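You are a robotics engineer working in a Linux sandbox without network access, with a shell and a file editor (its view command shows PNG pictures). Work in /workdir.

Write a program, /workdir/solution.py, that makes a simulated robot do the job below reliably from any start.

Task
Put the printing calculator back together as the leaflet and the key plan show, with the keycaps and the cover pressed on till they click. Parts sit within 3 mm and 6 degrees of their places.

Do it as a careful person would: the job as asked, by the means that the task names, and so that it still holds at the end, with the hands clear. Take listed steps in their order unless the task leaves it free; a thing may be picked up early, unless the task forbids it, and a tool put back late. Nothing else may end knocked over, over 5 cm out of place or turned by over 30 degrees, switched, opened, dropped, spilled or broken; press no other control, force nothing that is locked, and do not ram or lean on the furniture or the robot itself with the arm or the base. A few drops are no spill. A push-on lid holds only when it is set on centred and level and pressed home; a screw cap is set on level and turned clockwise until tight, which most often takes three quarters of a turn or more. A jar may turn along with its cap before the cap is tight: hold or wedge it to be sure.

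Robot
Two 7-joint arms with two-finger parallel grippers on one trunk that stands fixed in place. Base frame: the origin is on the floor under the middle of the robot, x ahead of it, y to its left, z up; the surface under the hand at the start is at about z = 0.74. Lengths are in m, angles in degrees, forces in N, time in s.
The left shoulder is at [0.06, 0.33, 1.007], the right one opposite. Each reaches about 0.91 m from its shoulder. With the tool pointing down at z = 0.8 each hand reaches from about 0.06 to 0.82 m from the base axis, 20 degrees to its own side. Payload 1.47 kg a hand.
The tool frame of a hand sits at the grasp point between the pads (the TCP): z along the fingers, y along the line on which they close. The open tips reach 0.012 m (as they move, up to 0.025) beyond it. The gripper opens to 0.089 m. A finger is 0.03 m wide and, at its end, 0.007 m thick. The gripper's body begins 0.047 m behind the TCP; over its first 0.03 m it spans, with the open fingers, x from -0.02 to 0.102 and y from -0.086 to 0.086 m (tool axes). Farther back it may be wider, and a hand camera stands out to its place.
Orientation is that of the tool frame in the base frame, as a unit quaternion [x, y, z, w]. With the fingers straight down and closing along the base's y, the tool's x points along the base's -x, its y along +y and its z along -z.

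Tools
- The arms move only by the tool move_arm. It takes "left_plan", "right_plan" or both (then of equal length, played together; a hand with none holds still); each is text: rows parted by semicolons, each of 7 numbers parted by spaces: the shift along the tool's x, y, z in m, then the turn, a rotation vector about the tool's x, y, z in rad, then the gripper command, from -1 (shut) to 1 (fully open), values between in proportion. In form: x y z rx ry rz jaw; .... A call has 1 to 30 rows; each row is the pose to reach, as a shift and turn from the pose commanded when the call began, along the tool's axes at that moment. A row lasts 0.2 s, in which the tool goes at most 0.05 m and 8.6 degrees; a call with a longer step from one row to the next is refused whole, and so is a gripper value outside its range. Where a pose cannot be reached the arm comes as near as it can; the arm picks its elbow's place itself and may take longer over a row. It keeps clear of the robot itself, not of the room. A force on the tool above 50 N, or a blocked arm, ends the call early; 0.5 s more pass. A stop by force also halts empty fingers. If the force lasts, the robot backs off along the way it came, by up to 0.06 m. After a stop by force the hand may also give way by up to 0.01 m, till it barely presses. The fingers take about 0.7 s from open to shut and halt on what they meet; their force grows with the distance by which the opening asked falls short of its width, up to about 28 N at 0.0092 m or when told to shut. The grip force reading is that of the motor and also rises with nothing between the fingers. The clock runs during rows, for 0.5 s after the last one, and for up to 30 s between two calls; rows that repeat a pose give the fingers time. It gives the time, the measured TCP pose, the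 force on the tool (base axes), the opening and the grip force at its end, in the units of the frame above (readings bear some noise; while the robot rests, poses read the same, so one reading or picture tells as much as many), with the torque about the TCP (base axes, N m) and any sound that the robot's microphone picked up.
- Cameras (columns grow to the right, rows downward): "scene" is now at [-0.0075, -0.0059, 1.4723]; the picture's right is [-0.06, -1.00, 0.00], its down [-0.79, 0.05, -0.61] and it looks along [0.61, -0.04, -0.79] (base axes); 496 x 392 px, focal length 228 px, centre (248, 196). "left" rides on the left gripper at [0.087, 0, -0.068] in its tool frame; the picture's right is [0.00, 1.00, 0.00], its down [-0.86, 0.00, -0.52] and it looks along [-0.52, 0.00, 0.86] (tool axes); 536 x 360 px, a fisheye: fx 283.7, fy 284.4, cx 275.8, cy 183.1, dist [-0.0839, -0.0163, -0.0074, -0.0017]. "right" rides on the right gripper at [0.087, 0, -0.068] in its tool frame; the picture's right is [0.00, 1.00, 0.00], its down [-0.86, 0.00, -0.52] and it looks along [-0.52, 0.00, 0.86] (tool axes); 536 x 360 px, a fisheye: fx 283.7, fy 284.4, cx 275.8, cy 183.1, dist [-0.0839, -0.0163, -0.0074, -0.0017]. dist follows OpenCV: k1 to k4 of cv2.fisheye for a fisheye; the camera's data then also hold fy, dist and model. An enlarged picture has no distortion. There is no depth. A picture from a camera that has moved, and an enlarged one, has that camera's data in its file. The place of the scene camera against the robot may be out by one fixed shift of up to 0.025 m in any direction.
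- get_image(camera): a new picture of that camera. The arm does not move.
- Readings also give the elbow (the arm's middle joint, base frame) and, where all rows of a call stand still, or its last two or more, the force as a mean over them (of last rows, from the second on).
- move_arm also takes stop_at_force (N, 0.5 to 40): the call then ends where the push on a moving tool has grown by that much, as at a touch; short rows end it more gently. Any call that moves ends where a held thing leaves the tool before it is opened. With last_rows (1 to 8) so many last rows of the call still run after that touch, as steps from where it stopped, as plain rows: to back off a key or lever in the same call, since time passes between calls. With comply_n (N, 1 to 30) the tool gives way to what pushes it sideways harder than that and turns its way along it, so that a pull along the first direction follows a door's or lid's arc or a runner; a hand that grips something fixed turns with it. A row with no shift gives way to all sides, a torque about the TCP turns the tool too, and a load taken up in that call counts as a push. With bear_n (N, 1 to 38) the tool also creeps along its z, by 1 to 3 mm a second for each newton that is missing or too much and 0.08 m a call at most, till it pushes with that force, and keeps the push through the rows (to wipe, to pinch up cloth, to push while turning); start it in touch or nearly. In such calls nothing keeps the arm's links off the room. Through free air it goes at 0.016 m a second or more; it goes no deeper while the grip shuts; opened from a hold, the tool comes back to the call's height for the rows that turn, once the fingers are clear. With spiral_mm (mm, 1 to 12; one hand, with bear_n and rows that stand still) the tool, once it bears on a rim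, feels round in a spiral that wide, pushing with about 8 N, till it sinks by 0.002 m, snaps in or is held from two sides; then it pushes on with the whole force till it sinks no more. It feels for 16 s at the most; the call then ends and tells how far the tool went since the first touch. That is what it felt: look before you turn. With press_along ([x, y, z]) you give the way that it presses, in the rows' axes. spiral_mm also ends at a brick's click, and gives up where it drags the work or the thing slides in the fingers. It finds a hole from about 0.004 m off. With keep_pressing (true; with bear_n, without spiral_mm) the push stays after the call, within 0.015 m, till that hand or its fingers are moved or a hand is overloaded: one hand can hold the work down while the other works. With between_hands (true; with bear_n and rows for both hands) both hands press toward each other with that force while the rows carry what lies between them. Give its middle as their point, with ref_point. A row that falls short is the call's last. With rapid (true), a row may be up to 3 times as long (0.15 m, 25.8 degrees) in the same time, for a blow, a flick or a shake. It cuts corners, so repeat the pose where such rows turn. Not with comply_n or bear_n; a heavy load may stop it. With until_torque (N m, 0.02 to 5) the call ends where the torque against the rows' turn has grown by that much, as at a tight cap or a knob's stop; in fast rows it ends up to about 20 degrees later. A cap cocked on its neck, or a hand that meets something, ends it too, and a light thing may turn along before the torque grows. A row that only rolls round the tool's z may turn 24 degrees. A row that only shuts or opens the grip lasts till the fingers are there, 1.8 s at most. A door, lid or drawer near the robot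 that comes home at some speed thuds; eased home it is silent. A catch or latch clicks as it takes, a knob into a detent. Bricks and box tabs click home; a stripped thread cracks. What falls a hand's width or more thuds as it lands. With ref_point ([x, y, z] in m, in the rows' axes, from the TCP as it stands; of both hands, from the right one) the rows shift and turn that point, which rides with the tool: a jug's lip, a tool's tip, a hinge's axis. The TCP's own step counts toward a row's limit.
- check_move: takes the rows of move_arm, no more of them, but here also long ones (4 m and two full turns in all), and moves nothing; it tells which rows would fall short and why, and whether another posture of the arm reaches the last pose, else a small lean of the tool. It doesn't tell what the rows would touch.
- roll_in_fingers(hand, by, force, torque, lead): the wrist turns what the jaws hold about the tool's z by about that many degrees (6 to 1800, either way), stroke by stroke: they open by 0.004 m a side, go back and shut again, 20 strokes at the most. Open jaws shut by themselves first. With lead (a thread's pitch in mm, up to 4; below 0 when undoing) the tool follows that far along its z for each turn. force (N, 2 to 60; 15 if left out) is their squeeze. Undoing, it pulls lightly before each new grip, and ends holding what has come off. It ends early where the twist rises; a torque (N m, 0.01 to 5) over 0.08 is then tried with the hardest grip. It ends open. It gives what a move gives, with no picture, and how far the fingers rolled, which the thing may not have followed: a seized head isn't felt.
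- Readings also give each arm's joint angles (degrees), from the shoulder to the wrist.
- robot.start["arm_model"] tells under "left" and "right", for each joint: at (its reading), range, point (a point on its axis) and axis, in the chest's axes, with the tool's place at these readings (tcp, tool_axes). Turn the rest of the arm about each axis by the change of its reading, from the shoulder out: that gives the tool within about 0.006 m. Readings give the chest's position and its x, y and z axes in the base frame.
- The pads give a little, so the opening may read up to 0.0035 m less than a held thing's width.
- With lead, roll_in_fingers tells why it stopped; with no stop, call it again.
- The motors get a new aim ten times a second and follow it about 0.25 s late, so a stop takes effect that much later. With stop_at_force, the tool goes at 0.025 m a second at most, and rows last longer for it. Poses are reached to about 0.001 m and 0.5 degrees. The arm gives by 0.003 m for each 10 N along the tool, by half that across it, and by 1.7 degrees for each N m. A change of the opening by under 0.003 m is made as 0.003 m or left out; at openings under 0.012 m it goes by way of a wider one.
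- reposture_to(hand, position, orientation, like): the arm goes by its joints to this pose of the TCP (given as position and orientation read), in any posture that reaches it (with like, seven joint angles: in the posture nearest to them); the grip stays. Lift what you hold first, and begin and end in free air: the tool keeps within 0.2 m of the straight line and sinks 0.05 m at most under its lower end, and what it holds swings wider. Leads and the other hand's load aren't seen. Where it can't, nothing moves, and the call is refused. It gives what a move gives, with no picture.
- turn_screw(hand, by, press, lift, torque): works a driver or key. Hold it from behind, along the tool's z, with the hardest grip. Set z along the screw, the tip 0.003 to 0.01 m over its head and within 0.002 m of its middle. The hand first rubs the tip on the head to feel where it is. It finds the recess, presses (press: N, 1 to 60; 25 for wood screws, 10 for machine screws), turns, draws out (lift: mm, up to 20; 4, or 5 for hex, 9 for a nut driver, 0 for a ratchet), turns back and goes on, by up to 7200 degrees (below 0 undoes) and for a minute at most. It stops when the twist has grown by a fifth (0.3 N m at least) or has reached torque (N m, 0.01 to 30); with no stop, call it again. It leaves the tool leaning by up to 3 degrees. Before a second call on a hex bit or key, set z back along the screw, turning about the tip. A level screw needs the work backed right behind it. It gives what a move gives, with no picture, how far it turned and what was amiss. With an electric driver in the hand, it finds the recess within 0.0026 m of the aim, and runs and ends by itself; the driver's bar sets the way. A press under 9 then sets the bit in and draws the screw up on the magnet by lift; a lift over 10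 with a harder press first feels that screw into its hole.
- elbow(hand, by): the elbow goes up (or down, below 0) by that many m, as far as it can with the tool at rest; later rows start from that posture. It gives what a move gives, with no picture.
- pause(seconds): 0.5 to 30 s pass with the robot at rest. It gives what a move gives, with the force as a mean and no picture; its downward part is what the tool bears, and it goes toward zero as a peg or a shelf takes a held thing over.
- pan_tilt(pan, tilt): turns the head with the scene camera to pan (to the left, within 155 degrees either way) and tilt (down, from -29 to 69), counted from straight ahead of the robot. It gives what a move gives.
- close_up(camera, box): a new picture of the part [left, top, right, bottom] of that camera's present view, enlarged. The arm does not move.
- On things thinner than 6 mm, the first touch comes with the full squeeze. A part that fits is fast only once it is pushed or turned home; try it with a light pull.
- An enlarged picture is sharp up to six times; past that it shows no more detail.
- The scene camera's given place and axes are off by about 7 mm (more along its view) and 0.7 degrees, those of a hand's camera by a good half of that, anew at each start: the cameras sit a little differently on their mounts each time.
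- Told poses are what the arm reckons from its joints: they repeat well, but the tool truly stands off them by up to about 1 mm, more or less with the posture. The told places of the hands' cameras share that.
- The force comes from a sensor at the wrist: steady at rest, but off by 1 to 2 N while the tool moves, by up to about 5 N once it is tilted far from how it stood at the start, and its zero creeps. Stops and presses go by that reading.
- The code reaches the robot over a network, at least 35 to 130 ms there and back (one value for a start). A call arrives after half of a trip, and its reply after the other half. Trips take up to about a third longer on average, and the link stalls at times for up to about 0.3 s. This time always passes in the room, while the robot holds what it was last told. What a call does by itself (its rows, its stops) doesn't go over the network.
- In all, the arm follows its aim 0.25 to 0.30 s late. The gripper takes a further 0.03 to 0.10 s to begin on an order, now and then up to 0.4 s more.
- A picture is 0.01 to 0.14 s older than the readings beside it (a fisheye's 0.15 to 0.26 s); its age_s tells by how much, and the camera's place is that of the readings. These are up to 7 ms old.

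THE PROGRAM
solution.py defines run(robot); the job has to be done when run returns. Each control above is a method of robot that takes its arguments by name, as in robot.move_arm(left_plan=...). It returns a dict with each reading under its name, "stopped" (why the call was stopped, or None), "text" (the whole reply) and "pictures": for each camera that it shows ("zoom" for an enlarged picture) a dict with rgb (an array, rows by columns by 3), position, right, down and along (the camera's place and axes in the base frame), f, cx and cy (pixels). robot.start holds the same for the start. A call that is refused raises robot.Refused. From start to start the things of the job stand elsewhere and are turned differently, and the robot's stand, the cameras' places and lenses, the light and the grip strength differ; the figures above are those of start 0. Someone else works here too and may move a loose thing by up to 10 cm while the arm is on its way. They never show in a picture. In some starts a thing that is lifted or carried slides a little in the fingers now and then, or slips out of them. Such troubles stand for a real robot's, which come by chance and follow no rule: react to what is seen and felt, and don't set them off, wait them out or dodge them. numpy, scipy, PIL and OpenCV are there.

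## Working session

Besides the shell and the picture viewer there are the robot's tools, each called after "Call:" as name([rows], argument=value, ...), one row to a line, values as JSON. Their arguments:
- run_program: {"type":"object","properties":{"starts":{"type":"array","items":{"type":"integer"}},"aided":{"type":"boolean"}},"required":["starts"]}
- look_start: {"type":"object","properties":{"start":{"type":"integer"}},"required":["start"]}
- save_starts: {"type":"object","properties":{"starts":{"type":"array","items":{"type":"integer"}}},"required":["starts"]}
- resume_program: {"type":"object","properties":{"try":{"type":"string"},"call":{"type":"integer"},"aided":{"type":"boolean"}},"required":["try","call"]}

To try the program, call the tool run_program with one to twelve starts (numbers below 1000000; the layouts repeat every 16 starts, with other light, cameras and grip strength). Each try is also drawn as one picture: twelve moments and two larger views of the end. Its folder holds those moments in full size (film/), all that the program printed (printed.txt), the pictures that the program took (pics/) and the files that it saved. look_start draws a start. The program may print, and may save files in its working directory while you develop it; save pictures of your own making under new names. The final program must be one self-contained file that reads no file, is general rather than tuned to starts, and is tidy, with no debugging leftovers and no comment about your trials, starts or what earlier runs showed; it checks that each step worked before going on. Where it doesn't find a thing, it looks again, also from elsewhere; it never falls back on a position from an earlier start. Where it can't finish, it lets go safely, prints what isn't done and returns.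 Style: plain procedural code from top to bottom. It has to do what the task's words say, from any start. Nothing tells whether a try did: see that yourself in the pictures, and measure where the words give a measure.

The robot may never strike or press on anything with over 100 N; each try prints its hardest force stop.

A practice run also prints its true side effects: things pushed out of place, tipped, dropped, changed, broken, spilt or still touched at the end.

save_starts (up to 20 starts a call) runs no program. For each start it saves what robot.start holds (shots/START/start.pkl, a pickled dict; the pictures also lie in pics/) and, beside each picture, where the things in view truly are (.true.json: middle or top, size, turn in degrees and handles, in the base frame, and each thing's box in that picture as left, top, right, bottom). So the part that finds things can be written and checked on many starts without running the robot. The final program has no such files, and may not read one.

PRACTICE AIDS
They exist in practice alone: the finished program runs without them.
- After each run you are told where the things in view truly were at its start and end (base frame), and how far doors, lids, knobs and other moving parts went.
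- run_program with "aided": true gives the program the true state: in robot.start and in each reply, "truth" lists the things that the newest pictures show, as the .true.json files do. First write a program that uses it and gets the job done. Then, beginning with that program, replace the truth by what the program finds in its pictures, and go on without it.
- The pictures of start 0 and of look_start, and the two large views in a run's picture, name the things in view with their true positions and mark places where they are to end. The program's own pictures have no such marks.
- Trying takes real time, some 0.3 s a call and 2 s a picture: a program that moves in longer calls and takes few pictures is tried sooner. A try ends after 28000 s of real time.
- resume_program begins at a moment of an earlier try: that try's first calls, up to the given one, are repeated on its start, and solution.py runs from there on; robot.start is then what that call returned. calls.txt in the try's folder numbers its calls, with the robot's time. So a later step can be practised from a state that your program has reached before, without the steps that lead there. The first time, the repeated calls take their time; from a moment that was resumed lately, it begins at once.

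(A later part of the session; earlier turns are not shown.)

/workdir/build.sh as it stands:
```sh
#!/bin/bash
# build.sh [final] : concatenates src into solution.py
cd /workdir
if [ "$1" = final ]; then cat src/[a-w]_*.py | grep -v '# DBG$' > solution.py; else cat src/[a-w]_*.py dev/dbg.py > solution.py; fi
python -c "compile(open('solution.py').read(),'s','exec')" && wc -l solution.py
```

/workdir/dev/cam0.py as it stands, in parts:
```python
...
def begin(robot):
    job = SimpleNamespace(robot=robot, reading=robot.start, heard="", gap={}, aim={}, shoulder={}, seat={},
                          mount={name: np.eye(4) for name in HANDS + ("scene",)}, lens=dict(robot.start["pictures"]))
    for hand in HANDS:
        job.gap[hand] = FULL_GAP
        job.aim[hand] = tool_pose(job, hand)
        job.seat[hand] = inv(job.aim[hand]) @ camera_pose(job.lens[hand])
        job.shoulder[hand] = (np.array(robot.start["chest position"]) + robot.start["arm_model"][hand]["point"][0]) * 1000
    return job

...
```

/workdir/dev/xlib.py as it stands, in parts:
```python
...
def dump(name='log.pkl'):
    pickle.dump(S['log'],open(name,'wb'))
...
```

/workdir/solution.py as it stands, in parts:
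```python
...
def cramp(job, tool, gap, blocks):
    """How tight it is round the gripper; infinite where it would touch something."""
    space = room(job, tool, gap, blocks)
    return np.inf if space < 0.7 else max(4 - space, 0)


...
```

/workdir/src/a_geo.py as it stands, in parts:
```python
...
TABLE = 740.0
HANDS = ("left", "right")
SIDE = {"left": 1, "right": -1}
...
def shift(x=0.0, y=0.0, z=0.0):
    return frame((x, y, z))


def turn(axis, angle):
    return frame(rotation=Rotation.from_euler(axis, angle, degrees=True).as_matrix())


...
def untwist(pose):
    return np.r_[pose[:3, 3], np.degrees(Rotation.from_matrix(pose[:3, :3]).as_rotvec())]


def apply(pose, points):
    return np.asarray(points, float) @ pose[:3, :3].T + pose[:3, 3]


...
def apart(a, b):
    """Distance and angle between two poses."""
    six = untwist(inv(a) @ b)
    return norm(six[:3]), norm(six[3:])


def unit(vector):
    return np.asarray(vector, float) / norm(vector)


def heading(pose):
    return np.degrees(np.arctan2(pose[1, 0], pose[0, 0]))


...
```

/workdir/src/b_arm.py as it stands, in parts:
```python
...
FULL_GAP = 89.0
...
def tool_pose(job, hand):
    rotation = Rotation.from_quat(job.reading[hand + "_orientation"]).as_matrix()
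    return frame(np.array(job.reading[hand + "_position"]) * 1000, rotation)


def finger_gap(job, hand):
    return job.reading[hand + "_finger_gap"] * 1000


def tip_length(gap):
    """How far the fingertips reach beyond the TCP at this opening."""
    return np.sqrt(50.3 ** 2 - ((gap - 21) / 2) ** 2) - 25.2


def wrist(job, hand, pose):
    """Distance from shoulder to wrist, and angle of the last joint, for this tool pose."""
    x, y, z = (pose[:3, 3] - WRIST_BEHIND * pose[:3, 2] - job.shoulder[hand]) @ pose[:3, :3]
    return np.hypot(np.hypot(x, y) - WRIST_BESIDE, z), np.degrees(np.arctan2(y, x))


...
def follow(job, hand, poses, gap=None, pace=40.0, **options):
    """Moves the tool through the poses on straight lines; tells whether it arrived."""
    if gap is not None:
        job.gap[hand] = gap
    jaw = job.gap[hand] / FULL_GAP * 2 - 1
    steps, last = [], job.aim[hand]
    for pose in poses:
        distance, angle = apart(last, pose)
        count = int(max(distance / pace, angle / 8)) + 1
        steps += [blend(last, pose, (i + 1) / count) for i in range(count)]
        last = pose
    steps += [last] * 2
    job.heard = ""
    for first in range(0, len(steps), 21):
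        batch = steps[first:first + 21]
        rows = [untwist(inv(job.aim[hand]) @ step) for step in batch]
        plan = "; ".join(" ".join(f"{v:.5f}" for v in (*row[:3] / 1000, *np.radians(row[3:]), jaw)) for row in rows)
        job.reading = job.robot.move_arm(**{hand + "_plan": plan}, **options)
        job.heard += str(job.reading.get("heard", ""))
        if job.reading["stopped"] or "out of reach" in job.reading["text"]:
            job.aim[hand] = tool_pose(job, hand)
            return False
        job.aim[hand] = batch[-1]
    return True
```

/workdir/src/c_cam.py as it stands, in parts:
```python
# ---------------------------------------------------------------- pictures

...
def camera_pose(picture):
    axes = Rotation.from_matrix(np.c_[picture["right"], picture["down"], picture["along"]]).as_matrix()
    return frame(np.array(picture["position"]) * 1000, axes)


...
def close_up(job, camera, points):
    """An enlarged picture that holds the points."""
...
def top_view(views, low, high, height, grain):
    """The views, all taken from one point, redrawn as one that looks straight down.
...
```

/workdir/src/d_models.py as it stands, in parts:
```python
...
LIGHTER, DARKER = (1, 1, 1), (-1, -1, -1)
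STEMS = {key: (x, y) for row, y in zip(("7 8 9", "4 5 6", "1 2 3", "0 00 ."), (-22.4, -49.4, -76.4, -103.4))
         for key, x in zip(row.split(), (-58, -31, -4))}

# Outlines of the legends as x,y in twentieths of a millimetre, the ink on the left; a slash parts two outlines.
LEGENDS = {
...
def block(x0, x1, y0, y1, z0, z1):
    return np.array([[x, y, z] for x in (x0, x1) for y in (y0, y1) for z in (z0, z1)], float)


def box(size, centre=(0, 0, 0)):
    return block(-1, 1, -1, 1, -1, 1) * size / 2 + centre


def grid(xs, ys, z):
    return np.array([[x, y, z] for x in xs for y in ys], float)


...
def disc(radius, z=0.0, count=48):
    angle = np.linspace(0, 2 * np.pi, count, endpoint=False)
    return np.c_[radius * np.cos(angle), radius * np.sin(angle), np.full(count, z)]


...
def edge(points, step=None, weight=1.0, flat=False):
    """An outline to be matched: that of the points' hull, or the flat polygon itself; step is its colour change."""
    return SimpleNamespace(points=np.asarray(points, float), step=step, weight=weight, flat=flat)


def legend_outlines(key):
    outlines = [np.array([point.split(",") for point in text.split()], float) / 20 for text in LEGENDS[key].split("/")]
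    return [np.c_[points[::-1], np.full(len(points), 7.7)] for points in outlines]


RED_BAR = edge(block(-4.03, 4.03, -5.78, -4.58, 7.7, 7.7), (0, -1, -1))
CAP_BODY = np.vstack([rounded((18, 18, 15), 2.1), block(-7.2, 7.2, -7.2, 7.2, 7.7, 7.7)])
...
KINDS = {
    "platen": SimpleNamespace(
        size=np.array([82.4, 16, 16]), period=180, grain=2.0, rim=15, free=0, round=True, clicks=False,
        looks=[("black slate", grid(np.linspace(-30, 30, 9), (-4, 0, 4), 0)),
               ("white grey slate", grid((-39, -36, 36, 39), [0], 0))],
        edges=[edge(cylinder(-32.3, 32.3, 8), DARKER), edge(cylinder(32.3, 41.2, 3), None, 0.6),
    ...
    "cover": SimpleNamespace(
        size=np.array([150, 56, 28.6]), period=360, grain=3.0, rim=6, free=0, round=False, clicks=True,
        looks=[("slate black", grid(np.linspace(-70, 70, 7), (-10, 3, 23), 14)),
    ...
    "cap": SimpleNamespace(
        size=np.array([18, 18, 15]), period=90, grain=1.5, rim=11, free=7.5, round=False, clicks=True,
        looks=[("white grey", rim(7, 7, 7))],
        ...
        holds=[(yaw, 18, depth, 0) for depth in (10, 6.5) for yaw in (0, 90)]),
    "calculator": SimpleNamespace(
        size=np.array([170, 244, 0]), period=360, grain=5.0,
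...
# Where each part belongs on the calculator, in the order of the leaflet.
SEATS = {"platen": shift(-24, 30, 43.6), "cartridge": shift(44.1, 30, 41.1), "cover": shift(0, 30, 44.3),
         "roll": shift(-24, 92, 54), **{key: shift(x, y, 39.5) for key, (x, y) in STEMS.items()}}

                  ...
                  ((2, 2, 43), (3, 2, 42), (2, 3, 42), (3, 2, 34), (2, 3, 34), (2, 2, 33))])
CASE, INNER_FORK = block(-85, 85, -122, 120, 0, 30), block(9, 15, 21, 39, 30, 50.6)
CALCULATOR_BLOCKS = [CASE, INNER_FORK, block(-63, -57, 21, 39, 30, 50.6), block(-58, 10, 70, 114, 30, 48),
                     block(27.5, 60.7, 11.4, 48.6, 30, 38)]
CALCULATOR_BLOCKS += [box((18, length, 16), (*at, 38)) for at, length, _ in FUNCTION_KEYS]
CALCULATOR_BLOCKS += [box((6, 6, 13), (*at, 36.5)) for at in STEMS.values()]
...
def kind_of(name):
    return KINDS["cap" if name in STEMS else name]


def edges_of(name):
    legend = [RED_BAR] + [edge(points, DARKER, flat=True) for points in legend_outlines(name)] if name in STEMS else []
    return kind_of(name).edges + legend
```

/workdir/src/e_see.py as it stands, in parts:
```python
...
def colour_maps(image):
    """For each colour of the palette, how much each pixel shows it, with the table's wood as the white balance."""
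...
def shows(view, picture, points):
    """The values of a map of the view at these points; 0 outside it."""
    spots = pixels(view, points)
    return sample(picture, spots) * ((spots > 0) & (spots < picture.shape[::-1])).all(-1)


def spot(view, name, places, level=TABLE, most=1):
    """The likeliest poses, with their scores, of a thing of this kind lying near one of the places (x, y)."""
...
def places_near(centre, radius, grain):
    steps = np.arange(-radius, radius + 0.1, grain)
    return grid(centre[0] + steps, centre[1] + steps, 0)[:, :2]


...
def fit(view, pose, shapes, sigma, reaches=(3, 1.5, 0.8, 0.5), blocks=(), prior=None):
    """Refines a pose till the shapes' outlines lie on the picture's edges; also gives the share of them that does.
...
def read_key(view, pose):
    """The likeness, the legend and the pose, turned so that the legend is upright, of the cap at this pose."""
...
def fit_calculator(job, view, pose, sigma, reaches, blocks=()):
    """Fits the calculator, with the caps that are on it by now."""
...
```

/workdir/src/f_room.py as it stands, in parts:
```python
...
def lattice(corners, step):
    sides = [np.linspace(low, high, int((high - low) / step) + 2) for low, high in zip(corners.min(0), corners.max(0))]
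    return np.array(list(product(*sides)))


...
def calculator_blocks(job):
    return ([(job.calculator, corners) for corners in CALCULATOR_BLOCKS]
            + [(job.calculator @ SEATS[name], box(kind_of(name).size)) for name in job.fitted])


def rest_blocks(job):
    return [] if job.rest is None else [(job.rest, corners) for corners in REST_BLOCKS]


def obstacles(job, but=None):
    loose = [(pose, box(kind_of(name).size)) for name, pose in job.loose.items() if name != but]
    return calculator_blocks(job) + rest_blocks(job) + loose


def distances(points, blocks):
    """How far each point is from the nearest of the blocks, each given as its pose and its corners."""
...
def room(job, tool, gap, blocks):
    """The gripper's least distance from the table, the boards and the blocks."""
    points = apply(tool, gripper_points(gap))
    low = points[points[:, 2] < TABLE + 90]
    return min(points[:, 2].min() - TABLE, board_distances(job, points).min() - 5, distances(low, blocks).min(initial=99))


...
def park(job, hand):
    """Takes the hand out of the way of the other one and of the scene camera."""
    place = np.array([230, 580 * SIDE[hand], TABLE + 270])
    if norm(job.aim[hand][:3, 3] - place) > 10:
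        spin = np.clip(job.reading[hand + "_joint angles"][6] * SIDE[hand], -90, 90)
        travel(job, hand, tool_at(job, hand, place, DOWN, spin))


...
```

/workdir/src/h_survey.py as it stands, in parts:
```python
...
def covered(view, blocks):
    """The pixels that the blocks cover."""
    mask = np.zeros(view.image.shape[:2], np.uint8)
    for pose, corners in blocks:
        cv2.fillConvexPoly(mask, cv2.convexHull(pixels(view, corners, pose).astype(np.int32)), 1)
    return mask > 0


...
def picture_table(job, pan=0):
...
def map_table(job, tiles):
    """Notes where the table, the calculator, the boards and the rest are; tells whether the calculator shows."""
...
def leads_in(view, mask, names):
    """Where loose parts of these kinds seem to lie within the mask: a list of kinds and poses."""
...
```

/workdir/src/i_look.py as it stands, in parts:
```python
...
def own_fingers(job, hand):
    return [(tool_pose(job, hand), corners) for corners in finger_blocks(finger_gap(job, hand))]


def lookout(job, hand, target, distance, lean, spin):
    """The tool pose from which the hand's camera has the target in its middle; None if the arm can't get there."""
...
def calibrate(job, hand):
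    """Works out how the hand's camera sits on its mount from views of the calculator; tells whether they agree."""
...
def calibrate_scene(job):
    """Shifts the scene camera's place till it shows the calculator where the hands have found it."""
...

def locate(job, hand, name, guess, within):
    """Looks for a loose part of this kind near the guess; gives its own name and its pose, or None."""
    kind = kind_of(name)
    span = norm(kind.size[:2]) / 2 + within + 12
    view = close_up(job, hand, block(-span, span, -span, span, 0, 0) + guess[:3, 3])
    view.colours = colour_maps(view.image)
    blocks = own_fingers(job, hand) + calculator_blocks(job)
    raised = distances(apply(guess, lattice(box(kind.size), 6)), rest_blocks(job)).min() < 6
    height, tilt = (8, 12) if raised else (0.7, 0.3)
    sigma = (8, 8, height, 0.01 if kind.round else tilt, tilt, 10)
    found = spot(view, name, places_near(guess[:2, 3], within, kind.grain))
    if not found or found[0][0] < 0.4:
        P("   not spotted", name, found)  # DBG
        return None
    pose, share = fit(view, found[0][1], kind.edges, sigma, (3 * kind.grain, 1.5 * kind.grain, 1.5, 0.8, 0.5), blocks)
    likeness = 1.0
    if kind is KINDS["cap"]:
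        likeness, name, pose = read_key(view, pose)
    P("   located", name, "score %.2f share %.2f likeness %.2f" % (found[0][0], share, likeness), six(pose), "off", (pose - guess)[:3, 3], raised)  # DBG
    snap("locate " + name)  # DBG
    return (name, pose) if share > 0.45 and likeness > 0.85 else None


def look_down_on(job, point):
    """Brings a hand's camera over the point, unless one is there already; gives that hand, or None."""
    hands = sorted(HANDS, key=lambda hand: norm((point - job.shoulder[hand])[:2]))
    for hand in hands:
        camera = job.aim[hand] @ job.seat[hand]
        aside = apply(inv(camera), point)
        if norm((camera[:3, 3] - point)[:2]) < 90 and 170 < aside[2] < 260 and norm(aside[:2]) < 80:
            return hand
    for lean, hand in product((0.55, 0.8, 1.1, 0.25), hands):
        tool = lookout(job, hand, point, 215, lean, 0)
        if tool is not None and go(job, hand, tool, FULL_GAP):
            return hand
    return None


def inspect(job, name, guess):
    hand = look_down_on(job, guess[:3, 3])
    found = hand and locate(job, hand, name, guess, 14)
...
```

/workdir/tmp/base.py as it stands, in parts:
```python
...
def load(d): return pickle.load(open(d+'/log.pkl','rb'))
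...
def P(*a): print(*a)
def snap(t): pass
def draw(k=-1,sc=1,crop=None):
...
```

View /workdir/tmp/a.png

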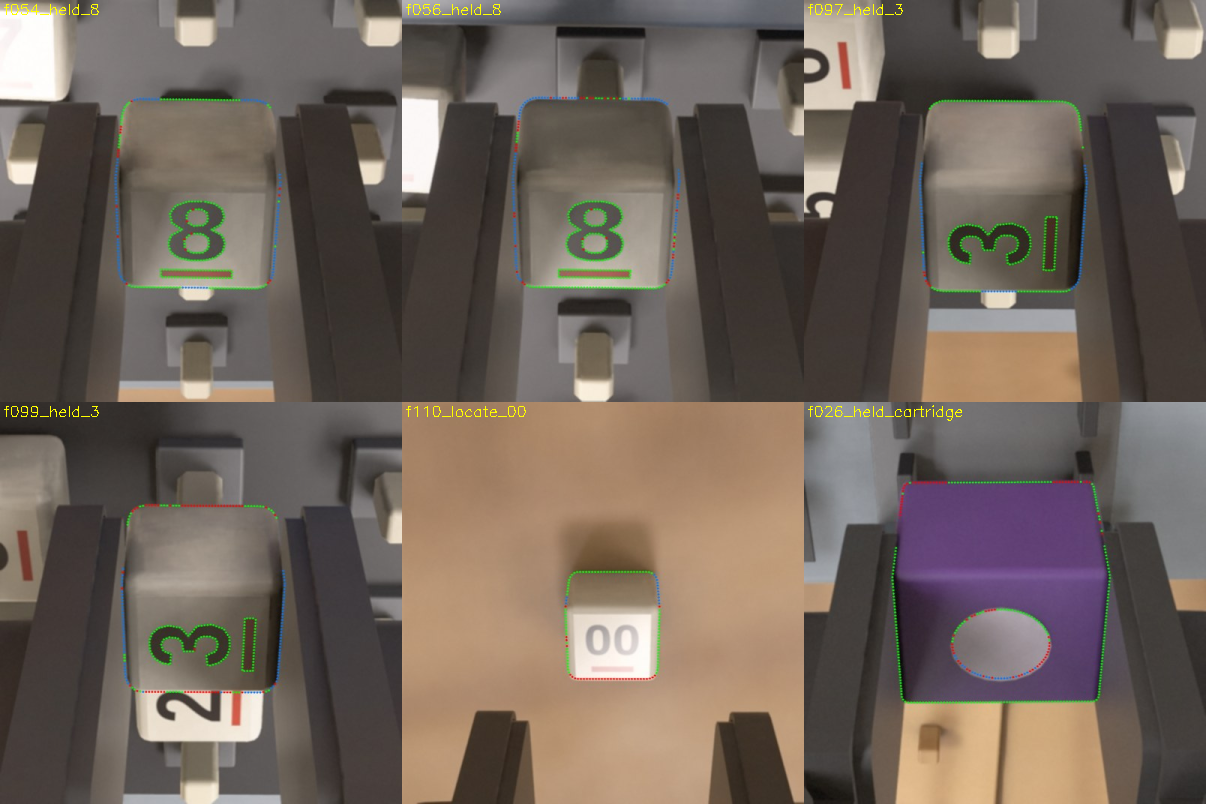

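```bash
cd /workdir && cp -r src old/src2 && python - <<'E'
import re
def sub(f,a,b,n=1):
    s=open(f).read(); assert s.count(a)>=1,(f,a); open(f,'w').write(s.replace(a,b) if n==0 else s.replace(a,b,n))
# ---- arm
sub('src/b_arm.py','    job.heard = ""\n','')
# ---- models
sub('src/d_models.py','# Outlines of the legends as x,y in twentieths of a millimetre, the ink on the left; a slash parts two outlines.',
    '# Outlines of the legends as x,y in steps of 0.0504 mm, the ink on the left; a slash parts two outlines.')
sub('src/d_models.py','float) / 20 for text','float) * 0.0504 for text')
sub('src/d_models.py','block(-4.03, 4.03, -5.78, -4.58, 7.7, 7.7)','block(-4.06, 4.06, -5.83, -4.62, 7.7, 7.7)')
sub('src/d_models.py','rim=6, free=0, round=False, clicks=True','rim=5.5, free=1.5, round=False, clicks=True')
sub('src/d_models.py','rim=11, free=7.5','rim=10.5, free=7.2')
sub('src/d_models.py','"cover": shift(0, 30, 44.3)','"cover": shift(0, 30, 45)')
sub('src/d_models.py','shift(x, y, 39.5)','shift(x, y, 40)')
sub('src/d_models.py','''    "calculator": SimpleNamespace(''','''    "holder": SimpleNamespace(
        size=np.array([33.2, 37.2, 8]), period=360, round=False, holds=[(0, 37.2, 6.5, 0), (90, 33.2, 6.5, 0)]),
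    "calculator": SimpleNamespace(''')
sub('src/d_models.py','''CASE, INNER_FORK = block(-85, 85, -122, 120, 0, 30), block(9, 15, 21, 39, 30, 50.6)
CALCULATOR_BLOCKS = [CASE, INNER_FORK, block(-63, -57, 21, 39, 30, 50.6), block(-58, 10, 70, 114, 30, 48),
                     block(27.5, 60.7, 11.4, 48.6, 30, 38)]
''','''CASE, HOLDER = block(-85, 85, -122, 120, 0, 30), shift(44.1, 30, 34)
CALCULATOR_BLOCKS = [CASE, block(9, 15, 21, 39, 30, 50.6), block(-63, -57, 21, 39, 30, 50.6),
                     block(-58, 10, 70, 114, 30, 48), apply(HOLDER, box(KINDS["holder"].size))]
''')
sub('src/d_models.py','''def edges_of(name):
    legend = [RED_BAR] + [edge(points, DARKER, flat=True) for points in legend_outlines(name)] if name in STEMS else []
    return kind_of(name).edges + legend
''','''def edges_of(name):
    """The outlines by which a part that is known by name is measured."""
    if name in STEMS:
        return [RED_BAR] + [edge(points, DARKER, flat=True) for points in legend_outlines(name)]
    return KINDS[name].edges
''')
sub('src/g_plan.py','np.inf if space < 0.7 else','np.inf if space < 0.5 else')
E
cat > src/g_plan.py <<'E'
# ---------------------------------------------------------------- choosing grips

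OPENING, HOVER = 8, 45.0
PITCHES = (0, 10, -10, 20, -20, 30, -30, 40, -40, 50, -50)


def tool_on(yaw, pitch, gap, spare):
    """The tool pose whose fingers end level with the origin, pitched about the line on which they close.

    The lower corner of pitched pads lies spare mm beyond the origin.
    """
    pose = turn("z", yaw) @ turn("y", 180 + pitch)
    side = np.sign(-pitch)
    corner = apply(pose, (13 * side, 0, tip_length(gap) - 3))
    return shift(*np.r_[unit(pose[:2, 0]) * side * spare, 3] - corner) @ pose


@cache
def grips_of(name):
    """The ways to hold a part: the tool's pose in the part's frame, the width between the pads, and a cost."""
    kind, grips = kind_of(name), []
    for (yaw, width, depth, along), flip, pitch in product(kind.holds, (0, 180), PITCHES):
        run = abs(apply(turn("z", yaw), kind.size)[0])
        pose = turn("z", yaw) @ shift(along, 0, kind.size[2] / 2 - depth) @ tool_on(flip, pitch, width, min(13, run / 4))
        grips.append(SimpleNamespace(pose=pose, width=width, cost=abs(along) / 15 + abs(depth - kind.holds[0][2]) / 4))
    return grips


def strain(job, hand, tool):
    """How awkward a pose is for this arm; infinite where it, or the hover above it, is out of reach."""
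    if not (reaches(job, hand, tool) and reaches(job, hand, shift(z=HOVER) @ tool)):
        return np.inf
    stretch, spin = wrist(job, hand, tool)
    lean = np.degrees(np.arccos(min(-tool[2, 2], 1)))
    across = max(-SIDE[hand] * tool[1, 3], 0)
    return lean / 10 + 4 * max(-tool[2, 0], 0) + (spin / 130) ** 2 + max(stretch - 610, 0) / 30 + (across / 150) ** 2


def cramp(job, tool, gap, blocks):
    """How tight it is round the gripper; infinite where it would touch something."""
    space = room(job, tool, gap, blocks)
    return np.inf if space < 0.5 else max(4 - space, 0) / 2


def alike(name, pose):
    """The poses in which the part lies just as it does in this one."""
    rolls = (0, 15, -15) if kind_of(name).round else (0,)
    turns = (0,) if name in STEMS else range(0, 360, kind_of(name).period)
    return [pose @ turn("z", yaw) @ turn("x", roll) for yaw in turns for roll in rolls]


def plan(job, name, start, goal):
    """The easiest way to carry a part from the start to the goal; None if there is none."""
    blocks, ways = obstacles(job, but=name), []
    for hand, grip in product(HANDS, grips_of(name)):
        starts, goals = ([(strain(job, hand, pose @ grip.pose), pose) for pose in alike(name, end)] for end in (start, goal))
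        cost = grip.cost + 2 * job.failed.count((hand, id(grip)))
        ways += [SimpleNamespace(cost=cost + a + b, name=name, hand=hand, grip=grip, start=here, goal=there)
                 for (a, here), (b, there) in product(starts, goals) if a + b < np.inf]
    best = SimpleNamespace(cost=np.inf)
    for way in sorted(ways, key=lambda way: way.cost):
        for pose in (way.start, way.goal):
            if way.cost < best.cost:
                way.cost += cramp(job, pose @ way.grip.pose, way.grip.width + OPENING, blocks)
        best = min(best, way, key=lambda way: way.cost)
    return best if best.cost < np.inf else None


def way_to_seat(job, name, start):
    return plan(job, name, start, job.calculator @ shift(z=kind_of(name).free) @ SEATS[name])


def free_places(job, name, keep_clear):
    """A few places on the table with room for the part and for the gripper round it, the handiest first."""
    size = kind_of(name).size
    places = grid(range(300, 701, 20), range(-480, 481, 20), TABLE + size[2] / 2)
    borders = np.minimum(shows(job.map, job.map.to_edge, places), shows(job.map, job.map.to_boards, places))
    space = np.minimum(distances(places, obstacles(job, but=name) + keep_clear), borders - 30) - norm(size[:2]) / 2
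    costs = np.maximum(45 - space, 0) / 8 + norm(places[:, :2] - (480, 0), axis=1) / 100
    costs[space < 15] = np.inf
    chosen = []
    while len(chosen) < 5 and costs.min() < np.inf:
        chosen.append(places[costs.argmin()])
        costs[norm(places - chosen[-1], axis=1) < 90] = np.inf
    return chosen


def way_aside(job, name, keep_clear=(), onward=None):
    """A way to a free place on the table; with onward, to one from where the way to the seat costs less than that."""
    best, best_cost = None, np.inf
    for rank, place in enumerate(free_places(job, name, list(keep_clear))):
        for yaw in range(0, 360 if name in STEMS else kind_of(name).period, 45):
            goal = shift(*place) @ turn("z", heading(job.loose[name]) + yaw)
            way = plan(job, name, job.loose[name], goal)
            cost = way.cost + rank / 2 if way else np.inf
            if onward and cost < best_cost:
                then = way_to_seat(job, name, goal)
                cost += then.cost if then and then.cost < onward else np.inf
            if cost < best_cost:
                best, best_cost = way, cost
    return best


E
python - <<'E'
s=open('/workdir/src/i_look.py').read()
a=s.index('def locate(job'); 
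s=s[:a]+'''def locate(job, hand, name, guess, within):
    """Looks for a loose part of this kind near the guess; gives its own name and its pose, or None."""
    kind = kind_of(name)
    span = norm(kind.size[:2]) / 2 + within + 25
    view = close_up(job, hand, block(-span, span, -span, span, 0, 0) + guess[:3, 3])
    view.colours = colour_maps(view.image)
    found = spot(view, name, places_near(guess[:2, 3], within, kind.grain))
    if not found or found[0][0] < 0.3:
        P("   not spotted", name, found)  # DBG
        snap("unspotted " + name, view, guess)  # DBG
        return None
    raised = distances(apply(found[0][1], lattice(box(kind.size), 6)), rest_blocks(job)).min() < 8
    height, tilt = (8, 12) if raised else (0.7, 0.3)
    sigma = (8, 8, height, 0.01 if kind.round else tilt, tilt, 10)
    reaches = (3 * kind.grain, 1.5 * kind.grain, 1.5, 0.8, 0.5)
    blocks = own_fingers(job, hand) + obstacles(job)
    pose, share = max((fit(view, start, kind.edges, sigma, reaches, blocks)
                       for start in (guess, found[0][1], found[0][1] @ turn("z", 90))), key=lambda fitted: fitted[1])
    likeness = 1.0
    if kind is KINDS["cap"]:
        likeness, key, pose = read_key(view, pose)
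        likeness, name = likeness + 0.2 * (key == name), key
    P("   located", name, "score %.2f share %.2f likeness %.2f" % (found[0][0], share, likeness), six(pose), "off", (pose - guess)[:3, 3], raised)  # DBG
    snap("locate " + name, view, pose)  # DBG
    return (name, pose) if share > 0.6 and likeness > 0.85 and name not in job.fitted else None


def look_down_on(job, point, spin=0):
    """Brings a hand's camera over the point, unless one is there already; gives that hand, or None."""
    hands = sorted(HANDS, key=lambda hand: norm((point - job.shoulder[hand])[:2]))
    for hand in hands:
        camera = job.aim[hand] @ job.seat[hand]
        aside = apply(inv(camera), point)
        if not spin and norm((camera[:3, 3] - point)[:2]) < 90 and 170 < aside[2] < 260 and norm(aside[:2]) < 80:
            return hand
    for lean, hand in product((0.25, 0.55, 0.8, 1.1) if spin else (0.55, 0.8, 1.1, 0.25), hands):
        tool = lookout(job, hand, point, 215, lean, spin)
        if tool is not None and go(job, hand, tool, FULL_GAP):
            return hand
    return None


def inspect(job, name, guess):
    """Notes the part that lies near the guess, if one shows there from one of several sides."""
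    for spin in (0, 100, -100):
        hand = look_down_on(job, guess[:3, 3], spin)
        found = hand and locate(job, hand, name, guess, 20)
        if found:
            job.loose[found[0]] = found[1]
            return


def missing_kinds(job):
    missing = [name for name in SEATS if name not in job.fitted and name not in job.loose]
    return [name for name in ("cover", "roll", "cartridge", "platen") if name in missing] + ["cap"] * any(
        name in STEMS for name in missing)


def survey(job):
    """Brings the map and the places of the loose parts up to date; tells whether the calculator was found."""
    if not any(map_table(job, picture_table(job, pan)) for pan in (0, 15, -15)):
        return False
    known, job.loose = job.loose, {}
    leads = []
    for name, pose in leads_in(job.map, job.map.islands, missing_kinds(job)):
        same = [other for other in known if kind_of(other) is kind_of(name) and norm((known[other] - pose)[:2, 3]) < 7
                and (name == "cap" or abs((heading(known[other]) - heading(pose) + 90) % 180 - 90) < 15)]
        if same:
            job.loose[same[0]] = known.pop(same[0])
        else:
            leads.append((name, pose))
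    leads += known.items()
    P("survey: kept", list(job.loose), "leads", [(n, p[:2, 3].round().tolist()) for n, p in leads])  # DBG
    snap_map(job)  # DBG
    here = np.array([300, -600])
    while leads:
        name, pose = leads.pop(np.argmin([norm(pose[:2, 3] - here) + 500 * (pose[1, 3] > 0) for _, pose in leads]))
        here = pose[:2, 3]
        if name not in job.loose and missing_kinds(job):
            inspect(job, name, pose)
    return True


def sweep(job, name):
    """Goes over the table with the hand cameras, from behind the calculator on, till the part is found."""
    places = grid(range(320, 900, 180), range(-630, 631, 180), TABLE)
    places = places[shows(job.map, job.map.to_edge, places) > 0]
    for place in sorted(places, key=lambda place: norm(place - job.calculator[:3, 3] - (150, 0, 0))):
        hand = name not in job.loose and look_down_on(job, place + (0, 0, 40))
        if hand:
            view = close_up(job, hand, block(-170, 170, -170, 170, 0, 0) + place)
            top = top_view([view], place[:2] - 170, place[:2] + 170, TABLE, 1.0)
            top.colours = colour_maps(top.image)
            bare = (shows(job.map, job.map.to_edge, top.ground) > 0) & (shows(job.map, job.map.to_boards, top.ground) > 0)
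            known = calculator_blocks(job) + loose_blocks(job) + own_fingers(job, hand)
            leads = leads_in(top, top.seen & bare & ~covered(top, known), missing_kinds(job))
            P("   sweep", place, [(n, p[:2, 3].round().tolist()) for n, p in leads])  # DBG
            snap("sweep", view, shift(*place))  # DBG
            for kind, pose in leads:
                inspect(job, kind, pose)


'''
open('/workdir/src/i_look.py','w').write(s)
s=open('/workdir/src/f_room.py').read()
s=s.replace('''def obstacles(job, but=None):
    loose = [(pose, box(kind_of(name).size)) for name, pose in job.loose.items() if name != but]
    return calculator_blocks(job) + rest_blocks(job) + loose
''','''def loose_blocks(job, but=None):
    return [(pose, box(kind_of(name).size)) for name, pose in job.loose.items() if name != but]


def obstacles(job, but=None):
    return calculator_blocks(job) + rest_blocks(job) + loose_blocks(job, but)
''')
open('/workdir/src/f_room.py','w').write(s)
E
cat > src/j_hands.py <<'E'
# ---------------------------------------------------------------- picking up and letting go

def holds_on(job, way):
    return abs(finger_gap(job, way.hand) - way.grip.width) < 2


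def lower(job, hand, tool, force, pace=2.0):
    """Lowers the tool to this pose unless it touches something; gives the height by which it stays above it."""
    arrived = follow(job, hand, [tool], pace=pace, stop_at_force=force)
    short = tool_pose(job, hand)[2, 3] - tool[2, 3]
    if arrived and short > 1.5:
        follow(job, hand, [shift(z=-short) @ tool], pace=pace, stop_at_force=force)
    return tool_pose(job, hand)[2, 3] - tool[2, 3]


def let_go(job, hand, rise=HOVER):
    follow(job, hand, [], min(finger_gap(job, hand) + 6, FULL_GAP))
    follow(job, hand, [shift(z=rise) @ job.aim[hand]], pace=15)


def grasp(job, way):
    """Comes down from the hover and shuts the fingers on the thing; tells whether it is between them."""
    hand, tool = way.hand, way.start @ way.grip.pose
    follow(job, hand, [shift(z=kind_of(way.name).size[2] + 10) @ tool], pace=20)
    short = lower(job, hand, tool, 6, pace=5)
    tell(job, hand, "   down short %.1f" % short)  # DBG
    if short < 2:
        follow(job, hand, [], 0)
        way.held = inv(tool_pose(job, hand)) @ way.start
        tell(job, hand, "   shut")  # DBG
        if holds_on(job, way):
            return True
    let_go(job, hand)
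    return False


def pick(job, way):
    """Finds the part anew from the hover, takes it and lifts it; tells whether it is held."""
    name, hand, grip = way.name, way.hand, way.grip
    P("   plan", name, hand, "cost %.1f" % way.cost, six(grip.pose), np.round(wrist(job, hand, way.start @ grip.pose)), np.round(wrist(job, hand, way.goal @ grip.pose)), way.goal[:3, 3])  # DBG
    if not go(job, hand, shift(z=HOVER) @ way.start @ grip.pose, grip.width + OPENING):
        tell(job, hand, "   GO FAILED", True)  # DBG
        return False
    found = locate(job, hand, name, job.loose.pop(name), 8)
    if not found:
        return False
    job.loose[found[0]] = found[1]
    start = min(alike(name, found[1]), key=lambda pose: apart(pose, way.start)[1])
    if found[0] != name or apart(start, way.start)[1] > 20:
        return False
    way.start = start
    if room(job, start @ grip.pose, grip.width + OPENING, obstacles(job, but=name)) < 0 or not grasp(job, way):
        return False
    del job.loose[name]
    follow(job, hand, [shift(z=HOVER) @ job.aim[hand]], pace=15)
    tell(job, hand, "   lifted")  # DBG
    return holds_on(job, way)


def put_down(job, way, pose):
    """Sets the held part down on the table in this pose; tells whether it was still held."""
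    tool = pose @ inv(way.held)
    go(job, way.hand, shift(z=HOVER) @ tool)
    tell(job, way.hand, "   put down")  # DBG
    if not holds_on(job, way):
        return False
    follow(job, way.hand, [shift(z=20) @ tool], pace=15)
    lower(job, way.hand, tool, 4, pace=4)
    let_go(job, way.hand)
    job.loose[way.name] = pose
    return True


def carry(job, way):
    return way is not None and pick(job, way) and put_down(job, way, way.goal)


def measure_held(job, way):
    """Notes how the part sits in the fingers now; tells whether it shows there."""
    tool, kind = tool_pose(job, way.hand), kind_of(way.name)
    view = close_up(job, way.hand, apply(tool @ way.held, box(kind.size + 20)))
    axes = abs(way.held[:3, :3].T)
    sigma = np.r_[axes @ (3, 1, 3), axes @ (1.5, 8, 1.5)] * (1, 1, 1, 0.001 if kind.round else 1, 1, 1)
    best, best_share = None, 0.55
    for x, z in sorted(places_near((0, 0), 8, 2), key=norm):
        pose, share = fit(view, tool @ shift(x, 0, z) @ way.held, edges_of(way.name), sigma, (2, 1.2, 0.7, 0.4),
                          own_fingers(job, way.hand), prior=tool @ way.held)
        if share > best_share:
            best, best_share = pose, share + 0.05
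        if best_share > 0.75:
            break
    P("   held", way.name, "share %.2f" % (best_share - 0.05), (x, z), "change", best is not None and six(inv(tool) @ best @ inv(way.held) @ shift(*way.held[:3, 3])) - np.r_[way.held[:3, 3], 0, 0, 0])  # DBG
    snap("held " + way.name, view, tool @ way.held if best is None else best, tool)  # DBG
    if best is not None:
        way.held = inv(tool) @ best
    return best is not None


def measure_calculator(job, hand, blocks=()):
    """Refines the calculator's pose from where the hand is; tells whether it stands about where it was."""
    view = close_up(job, hand, apply(job.calculator, block(-80, 80, -120, 58, 30, 45)))
    pose, share = fit_calculator(job, view, job.calculator, (3, 3, 2, 0.3, 0.3, 1), (4, 2, 1, 0.6, 0.4),
                                 own_fingers(job, hand) + list(blocks))
    P("   calc share %.2f" % share, "change", six(inv(job.calculator) @ pose))  # DBG
    snap("calc", view, pose)  # DBG
    if share > 0.5:
        job.calculator = pose
    return share > 0.5


# ---------------------------------------------------------------- putting a part on the calculator

TRIALS = np.vstack([(0, 0, 0), disc(0.9, count=3), (0, 0, 0), -disc(0.9, count=3), disc(1.7, count=8)])


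def put_on(job, way):
    """Sets the held part into its seat, feeling for it round the measured place; tells whether it went in."""
    hand, kind = way.hand, kind_of(way.name)
    seat = inv(job.calculator) @ shift(z=-kind.free) @ way.goal

    def tool_for(height, aside=(0, 0, 0)):
        return job.calculator @ shift(*aside) @ shift(z=height) @ seat @ inv(way.held)

    def measured():
        return (holds_on(job, way) and measure_held(job, way)
                and measure_calculator(job, hand, [(tool_pose(job, hand) @ way.held, box(kind.size))]))

    arrived = go(job, hand, tool_for(kind.rim + 24))
    tell(job, hand, "   arrived", not arrived)  # DBG
    if not (arrived and measured()):
        return False
    follow(job, hand, [tool_for(kind.rim + 4)], pace=5, stop_at_force=6)
    job.heard = ""
    for count, aside in enumerate(TRIALS):
        if count % 4 == 0 and not measured():
            return False
        follow(job, hand, [tool_for(kind.rim + 2.5, aside)], pace=10)
        short = lower(job, hand, tool_for(kind.free, aside), 6)
        tell(job, hand, "   trial %s short %.1f" % (aside[:2], short))  # DBG
        if not holds_on(job, way):
            return False
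        if short < 2.3:
            let_go(job, hand, 20)
            return True
        follow(job, hand, [shift(z=3) @ job.aim[hand]], pace=10)
    return False


def press(job, name):
    """Presses on the part with the shut fingertips till it clicks; tells whether it did."""
    top = job.calculator @ SEATS[name] @ shift(z=kind_of(name).size[2] / 2)
    blocks = obstacles(job)
    tools = [(hand, top @ tool_on(yaw, pitch, 0, 0)) for hand in HANDS for yaw in range(0, 360, 90) for pitch in PITCHES[:9]]
    costs = [strain(job, hand, tool) + cramp(job, tool, 0, blocks) + sum(apart(tool, job.aim[hand])) / 60 for hand, tool in tools]
    if min(costs) == np.inf:
        return False
    hand, tool = tools[np.argmin(costs)]
    above = shift(z=kind_of(name).rim + 6) @ tool
    if apart(above, job.aim[hand])[1] < 15 and apart(above, job.aim[hand])[0] < 40:
        follow(job, hand, [], 0)
        follow(job, hand, [above], pace=15)
    else:
        go(job, hand, above, 0)
    for force in (20, 30, 40):
        lower(job, hand, shift(z=-20) @ tool, force)
        tell(job, hand, "   press %d at %.1f" % (force, (tool_pose(job, hand) - tool)[2, 3]))  # DBG
        follow(job, hand, [shift(z=4) @ tool], pace=10)
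        if "snap" in job.heard or "click" in job.heard:
            break
    follow(job, hand, [shift(z=HOVER) @ tool], 40, pace=20)
    return "snap" in job.heard or "click" in job.heard


def shows_seated(job, hand, name):
    """Whether the hand's camera shows the part in its seat."""
    kind = kind_of(name)
    if not (hand and measure_calculator(job, hand, [(job.calculator @ SEATS[name], box(kind.size))])):
        return False
    seat = job.calculator @ SEATS[name]
    view = close_up(job, hand, apply(seat, box(kind.size + 16)))
    pose, share = fit(view, seat, edges_of(name), (1, 1, 2, 0.01 if kind.round else 2, 2, 2), (2.5, 1.5, 0.8, 0.5),
                      own_fingers(job, hand) + calculator_blocks(job))
    P("   seated", name, "share %.2f" % share, six(inv(seat) @ pose))  # DBG
    snap("seated " + name, view, pose, seat)  # DBG
    distance, angle = apart(seat, pose)
    return share > 0.55 and distance < 2.7 and angle < 5.5


def sits_right(job, name):
    """Whether the part shows in its seat, from where the hand is or else from other sides."""
    place = (job.calculator @ SEATS[name])[:3, 3]
    hand = min(HANDS, key=lambda hand: norm(job.aim[hand][:3, 3] - place))
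    if norm(job.aim[hand][:3, 3] - place) < 120 and shows_seated(job, hand, name):
        return True
    return any(shows_seated(job, look_down_on(job, place, spin), name) for spin in (0, 100, -100))


E
cat > src/k_run.py <<'E'
# ---------------------------------------------------------------- the job

ATTEMPTS = 8
FARTHEST_SEAT, HANDY_SEAT = 800, 700


def begin(robot):
    job = SimpleNamespace(robot=robot, reading=robot.start, heard="", gap={}, aim={}, shoulder={}, seat={},
                          mount={camera: np.eye(4) for camera in HANDS + ("scene",)}, lens=dict(robot.start["pictures"]),
                          map=None, calculator=np.eye(4), rest=None, loose={}, fitted=[], failed=[])
    for hand in HANDS:
        job.gap[hand] = FULL_GAP
        job.aim[hand] = tool_pose(job, hand)
        job.seat[hand] = inv(job.aim[hand]) @ camera_pose(job.lens[hand])
        job.shoulder[hand] = (np.array(robot.start["chest position"]) + robot.start["arm_model"][hand]["point"][0]) * 1000
    return job


def get_ready(job):
    """Finds the calculator, calibrates the cameras on it and finds the parts."""
    for pan in (0, 15, -15):
        if map_table(job, picture_table(job, pan)) and all(calibrate(job, hand) for hand in HANDS) and calibrate_scene(job):
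            return survey(job)
    return False


def seat_distance(job):
    """How far the farthest seat is from the nearer shoulder."""
    return max(min(norm((job.calculator @ seat)[:2, 3] - job.shoulder[hand][:2]) for hand in HANDS) for seat in SEATS.values())


def draw_near(job):
    """Clears a lane in front of the calculator and pulls it toward the robot by its cartridge holder."""
    lanes = []
    for angle in (0, 20, -20, 40, -40):
        pull = apply(turn("z", angle), (HANDY_SEAT - seat_distance(job), 0, 0))
        lane = [(shift(*pull * part) @ job.calculator, CASE) for part in np.linspace(0.2, 1, 5)]
        if all(distances(apply(pose, lattice(corners, 10)), lane).min() > 10 for pose, corners in rest_blocks(job)):
            inside = [name for name, pose in job.loose.items()
                      if distances(apply(pose, lattice(box(kind_of(name).size), 10)), lane).min() < 22]
            lanes.append((len(inside) + abs(angle) / 10, pull, lane, inside))
    if not lanes:
        return
    _, pull, lane, inside = min(lanes, key=lambda option: option[0])
    P("draw near", pull, inside)  # DBG
    if not all(carry(job, way_aside(job, name, lane)) for name in inside):
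        return
    way = plan(job, "holder", job.calculator @ HOLDER, shift(*pull) @ job.calculator @ HOLDER)
    if not (way and go(job, way.hand, shift(z=HOVER) @ way.start @ way.grip.pose, way.grip.width + OPENING)
            and measure_calculator(job, way.hand)):
        return
    way.start = job.calculator @ HOLDER
    if grasp(job, way):
        follow(job, way.hand, [shift(*pull) @ job.aim[way.hand]], pace=5, stop_at_force=20)
        tell(job, way.hand, "   pulled")  # DBG
        follow(job, way.hand, [tool_pose(job, way.hand)])
        let_go(job, way.hand)


def make_room(job, name):
    """Moves one of the part's neighbours out of the way; tells whether it did."""
    around = [(job.loose[name], box(kind_of(name).size + 60))]
    for other in sorted(job.loose, key=lambda other: apart(job.loose[other], job.loose[name])[0])[1:3]:
        way = way_aside(job, other, around)
        if way:
            return carry(job, way)
    return False


def choose_way(job, name):
    """The way to the seat, after the part or its neighbours have been laid better where that is needed."""
    way = way_to_seat(job, name, job.loose[name])
    if way and way.cost < 7:
        return way
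    aside = way_aside(job, name, onward=way.cost - 3 if way else np.inf)
    P("   direct", way and way.cost, "aside", aside and aside.cost)  # DBG
    if way and not aside:
        return way
    moved = carry(job, aside) if aside else make_room(job, name)
    return way_to_seat(job, name, job.loose[name]) if moved else None


def fit_part(job, name):
    """Takes the part to its seat, presses it home if it is to click, and checks it; tells whether it is done."""
    for attempt in range(ATTEMPTS):
        P("=====", name, attempt, job.reading["time"])  # DBG
        if (attempt or name not in job.loose) and not survey(job):
            continue
        if name not in job.loose:
            sweep(job, name)
        if name not in job.loose:
            return False
        way = choose_way(job, name)
        if not way:
            continue
        if pick(job, way):
            if put_on(job, way):
                clicked = not kind_of(name).clicks or press(job, name) or press(job, name)
                if sits_right(job, name):
                    return clicked
            else:
                put_down(job, way, way.start)
        P("   FAILED", name)  # DBG
        job.failed.append((way.hand, id(way.grip)))
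    return False


def assemble(job):
    for _ in range(3):
        if seat_distance(job) > FARTHEST_SEAT:
            draw_near(job)
            survey(job)
    for name in SEATS:
        if not fit_part(job, name):
            return
        job.fitted.append(name)


def run(robot):
    job = begin(robot)
    if get_ready(job):
        P("loose", {n: p[:3, 3].round().tolist() + [round(heading(p))] for n, p in job.loose.items()})  # DBG
        save(job)  # DBG
        assemble(job)
    for hand in HANDS:
        park(job, hand)
    undone = [name for name in SEATS if name not in job.fitted]
    print("Not fitted: " + ", ".join(undone) if undone else "The calculator is assembled.")
E
cat > dev/dbg.py <<'E'
import pickle as _pk, time as _tm, os as _os, copy as _cp
np.set_printoptions(precision=2, suppress=True, linewidth=200, legacy='1.25')
DEBUG = []
_N = [0]
def P(*a):
    with open('out.txt', 'a') as f: print(*a, file=f)
def six(T): return np.round(untwist(T), 2)
def tell(job, h, tag='', text=False):
    r = job.reading
    P(tag, h[0], 't', r['time'], 'err', np.round((tool_pose(job, h) - job.aim[h])[:3, 3], 2), '%.2f' % apart(tool_pose(job, h), job.aim[h])[1], 'F', r[h + '_contact_force'], 'gap', r[h + '_finger_gap'], 'STOP' if r['stopped'] else '', 'REACH' if 'out of reach' in r['text'] else '', job.heard[-40:])
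    if text: P('      AT', tool_pose(job, h)[:3, 3], r[h + '_joint angles'], r['stopped'], r['text'][:300].replace('\n', ' | '))
def _jpg(im): return cv2.imencode('.jpg', np.clip(im + 0.5, 0, 255).astype(np.uint8)[..., ::-1], [cv2.IMWRITE_JPEG_QUALITY, 96, cv2.IMWRITE_JPEG_SAMPLING_FACTOR, cv2.IMWRITE_JPEG_SAMPLING_FACTOR_444])[1]
def snap(tag, view, pose, extra=None):
    _N[0] += 1
    P('      [#%d %s]' % (_N[0], tag))
    with open('views.pkl', 'ab') as f: _pk.dump(dict(n=_N[0], tag=tag, jpg=_jpg(view.image), vpose=view.pose, f=view.f, centre=view.centre, pose=pose, extra=extra), f)
def snap_map(job): snap('map', job.map, job.calculator, dict(job.loose))
def save(job):
    j = _cp.copy(job); j.robot = None; j.lens = {}; j.reading = {k: v for k, v in job.reading.items() if k != 'pictures'}
    j.map = SimpleNamespace(pose=job.map.pose, f=job.map.f, centre=job.map.centre, to_boards=job.map.to_boards.astype(np.float16), to_edge=job.map.to_edge.astype(np.float16))
    _pk.dump(j, open('job.pkl', 'wb'))
E
sed -i 's/^def snap(t): pass/def snap(*a): pass/' tmp/base.py
./build.sh && cat > tmp/p1.py <<'E'
exec(open('/workdir/tmp/base.py').read())
JOBS=pickle.load(open('tmp/jobs.pkl','rb'))
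def lean(t): return np.degrees(np.arccos(min(1,-t[2,2])))
def carry(job,way):
    if way is None: print('   no carry'); return False
    print('   carry',way.name,way.hand,'%.1f'%way.cost,way.start[:2,3].round(),way.goal[:2,3].round(),round(lean(way.goal@way.grip.pose)))
    job.loose[way.name]=way.goal; return True
def go(*a): return True
def measure_calculator(*a): return True
def grasp(job,way):
    print('   drag',way.hand,way.cost,lean(way.start@way.grip.pose)); job.calculator=way.goal@inv(HOLDER); return False
for n,job in JOBS.items():
    if len(sys.argv)>1 and str(n) not in sys.argv[1:]: continue
    out=[];t0=time.time(); job.failed=[]
    print(n,seat_distance(job))
    if seat_distance(job)>FARTHEST_SEAT: draw_near(job)
    for name in SEATS:
        way=choose_way(job,name)
        if way is None: out.append(name[:4]+':NONE')
        else: out.append('%s:%s%.0f/%.0f'%(name[:4],way.hand[0],way.cost,lean(way.goal@way.grip.pose)))
        del job.loose[name]; job.fitted.append(name)
    print(n,'%.0fs'%(time.time()-t0),' '.join(out),flush=True)
E
timeout 550 python tmp/p1.py
```

```text
1365 solution.py
0 653.1194377753582
   direct 11.358242713925879 aside 0.2960578053873502
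   carry 7 left 0.3 [595. 123.] [500. 160.] 0
0 3s plat:r1/0 cart:r1/0 cove:r1/0 roll:r0/0 7:l1/0 8:l3/0 9:l3/0 4:l1/0 5:l3/0 6:l3/0 1:l2/0 2:l3/0 3:l3/0 0:l1/0 00:l3/0 .:l4/0
2 709.2813264142798
   direct 8.627668932083765 aside 4.870453877044632
   carry 9 left 4.9 [808. 148.] [520. 220.] 20
   direct 7.658045703836761 aside 4.114667649357516
   carry . left 4.1 [806. 193.] [520. 140.] 20
2 7s plat:r1/0 cart:l4/20 cove:r4/10 roll:r2/5 7:l1/0 8:l3/0 9:l3/0 4:l2/0 5:l3/0 6:l3/0 1:l2/0 2:l3/0 3:l3/0 0:l2/0 00:l3/0 .:l3/0
3 725.579253588548
   direct None aside 1.1779681111025622
   carry 7 left 1.2 [653. 317.] [ 500. -120.] 0
   direct 7.3859945387287755 aside 4.7806262838146685
   carry 00 left 4.8 [808. 132.] [500. -60.] 20
3 6s plat:r3/15 cart:l1/0 cove:r3/10 roll:l2/5 7:l1/0 8:l3/0 9:l3/0 4:l2/0 5:l3/0 6:l3/0 1:l2/0 2:l3/0 3:l3/0 0:l1/0 00:l3/0 .:l3/0
4 781.4562908043671
   direct 8.020625696132058 aside 7.37823836833907
   carry platen right 7.4 [ 843. -266.] [ 600. -480.] 20
   direct 8.505336733889855 aside 8.289542283696264
   carry 4 left 8.3 [866. 111.] [560.  60.] 40
   direct None aside 4.127057030448652
   carry 00 left 4.1 [773.  72.] [560.  80.] 20
4 12s plat:r2/15 cart:r1/0 cove:r4/0 roll:r3/20 7:r1/0 8:l7/20 9:l7/20 4:l1/0 5:l4/0 6:l6/10 1:l2/0 2:l3/0 3:l3/0 0:l1/0 00:l3/0 .:r3/0
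5 665.6172334607013
5 1s plat:r1/0 cart:r1/0 cove:r1/0 roll:r0/0 7:l0/0 8:l3/0 9:r3/0 4:l1/0 5:r3/0 6:l3/0 1:r1/0 2:l4/0 3:l3/0 0:l1/0 00:l3/0 .:l3/0
6 868.2543020942841
draw near [-168.25    0.      0.  ] ['00', '8', '4', '9', '2', '0']
   carry 00 right 0.9 [ 636. -121.] [540. 140.] 0
   carry 8 left 0.0 [589.  56.] [600. 300.] 0
   carry 4 left 0.1 [582.  10.] [680. 260.] 0
   carry 9 right 0.3 [ 665. -173.] [520.   0.] 0
   carry 2 left 0.6 [677.  -7.] [520.  60.] 0
   carry 0 left 0.1 [662.  83.] [560. 360.] 0
   drag right 4.882180056905607 20.00000000000001
   direct None aside 2.9583922395985107
   carry cartridge right 3.0 [ 803. -210.] [ 540. -320.] 10
   direct 8.678339439002233 aside 0.22273180623939354
   carry 7 left 0.2 [523. 299.] [520. -60.] 0
6 10s plat:r1/0 cart:r0/0 cove:r1/0 roll:r1/0 7:r3/10 8:l3/0 9:l3/0 4:l2/0 5:l3/0 6:l3/0 1:l2/0 2:l3/0 3:l5/10 0:l1/0 00:l3/0 .:l3/0
8 650.1656335057985
8 1s plat:r0/0 cart:r0/0 cove:r1/0 roll:r0/0 7:l2/0 8:l3/0 9:l3/0 4:l2/0 5:l3/0 6:r3/0 1:l1/0 2:r3/0 3:l4/0 0:l2/0 00:l3/0 .:l3/0
10 598.9042614735533
   direct 8.596716125801096 aside 0.20713607616996624
   carry 2 left 0.2 [460. 273.] [480.  20.] 0
   direct 7.213552167170635 aside 0.13318694176790646
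   carry . left 0.1 [680.  97.] [480.   0.] 0
10 7s plat:r1/0 cart:r0/0 cove:r1/0 roll:r0/0 7:r2/0 8:r3/0 9:r3/0 4:r2/0 5:r4/0 6:l6/10 1:r2/0 2:r3/0 3:r3/0 0:r3/0 00:r4/0 .:r3/0
12 684.5674662521795
   direct 8.36128617270997 aside 8.828157509180723
   carry platen left 8.8 [772. -51.] [500. 220.] 20
12 12s plat:l1/0 cart:r1/0 cove:r1/0 roll:r1/0 7:l1/0 8:l3/0 9:l3/0 4:l2/0 5:l3/0 6:l3/0 1:l2/0 2:l3/0 3:l3/0 0:l1/0 00:l3/0 .:l3/0
13 542.8144136612191
13 1s plat:r1/0 cart:r1/0 cove:r2/0 roll:r1/0 7:r1/0 8:l3/0 9:l4/0 4:r3/0 5:l3/0 6:l4/0 1:r1/0 2:r3/0 3:l3/0 0:l2/0 00:l4/0 .:l4/0
14 679.24441422197
14 2s plat:r4/10 cart:r0/0 cove:r1/0 roll:r0/0 7:l1/0 8:l3/0 9:l3/0 4:l1/0 5:l3/0 6:l3/0 1:r2/0 2:l3/0 3:l3/0 0:l2/0 00:l3/0 .:l3/0
15 593.9870356521935
15 1s plat:r1/0 cart:r0/0 cove:r1/0 roll:r0/0 7:l1/0 8:l3/0 9:l3/0 4:l2/0 5:l4/0 6:l4/0 1:l1/0 2:l3/0 3:l3/0 0:l3/0 00:l3/0 .:l3/0
```

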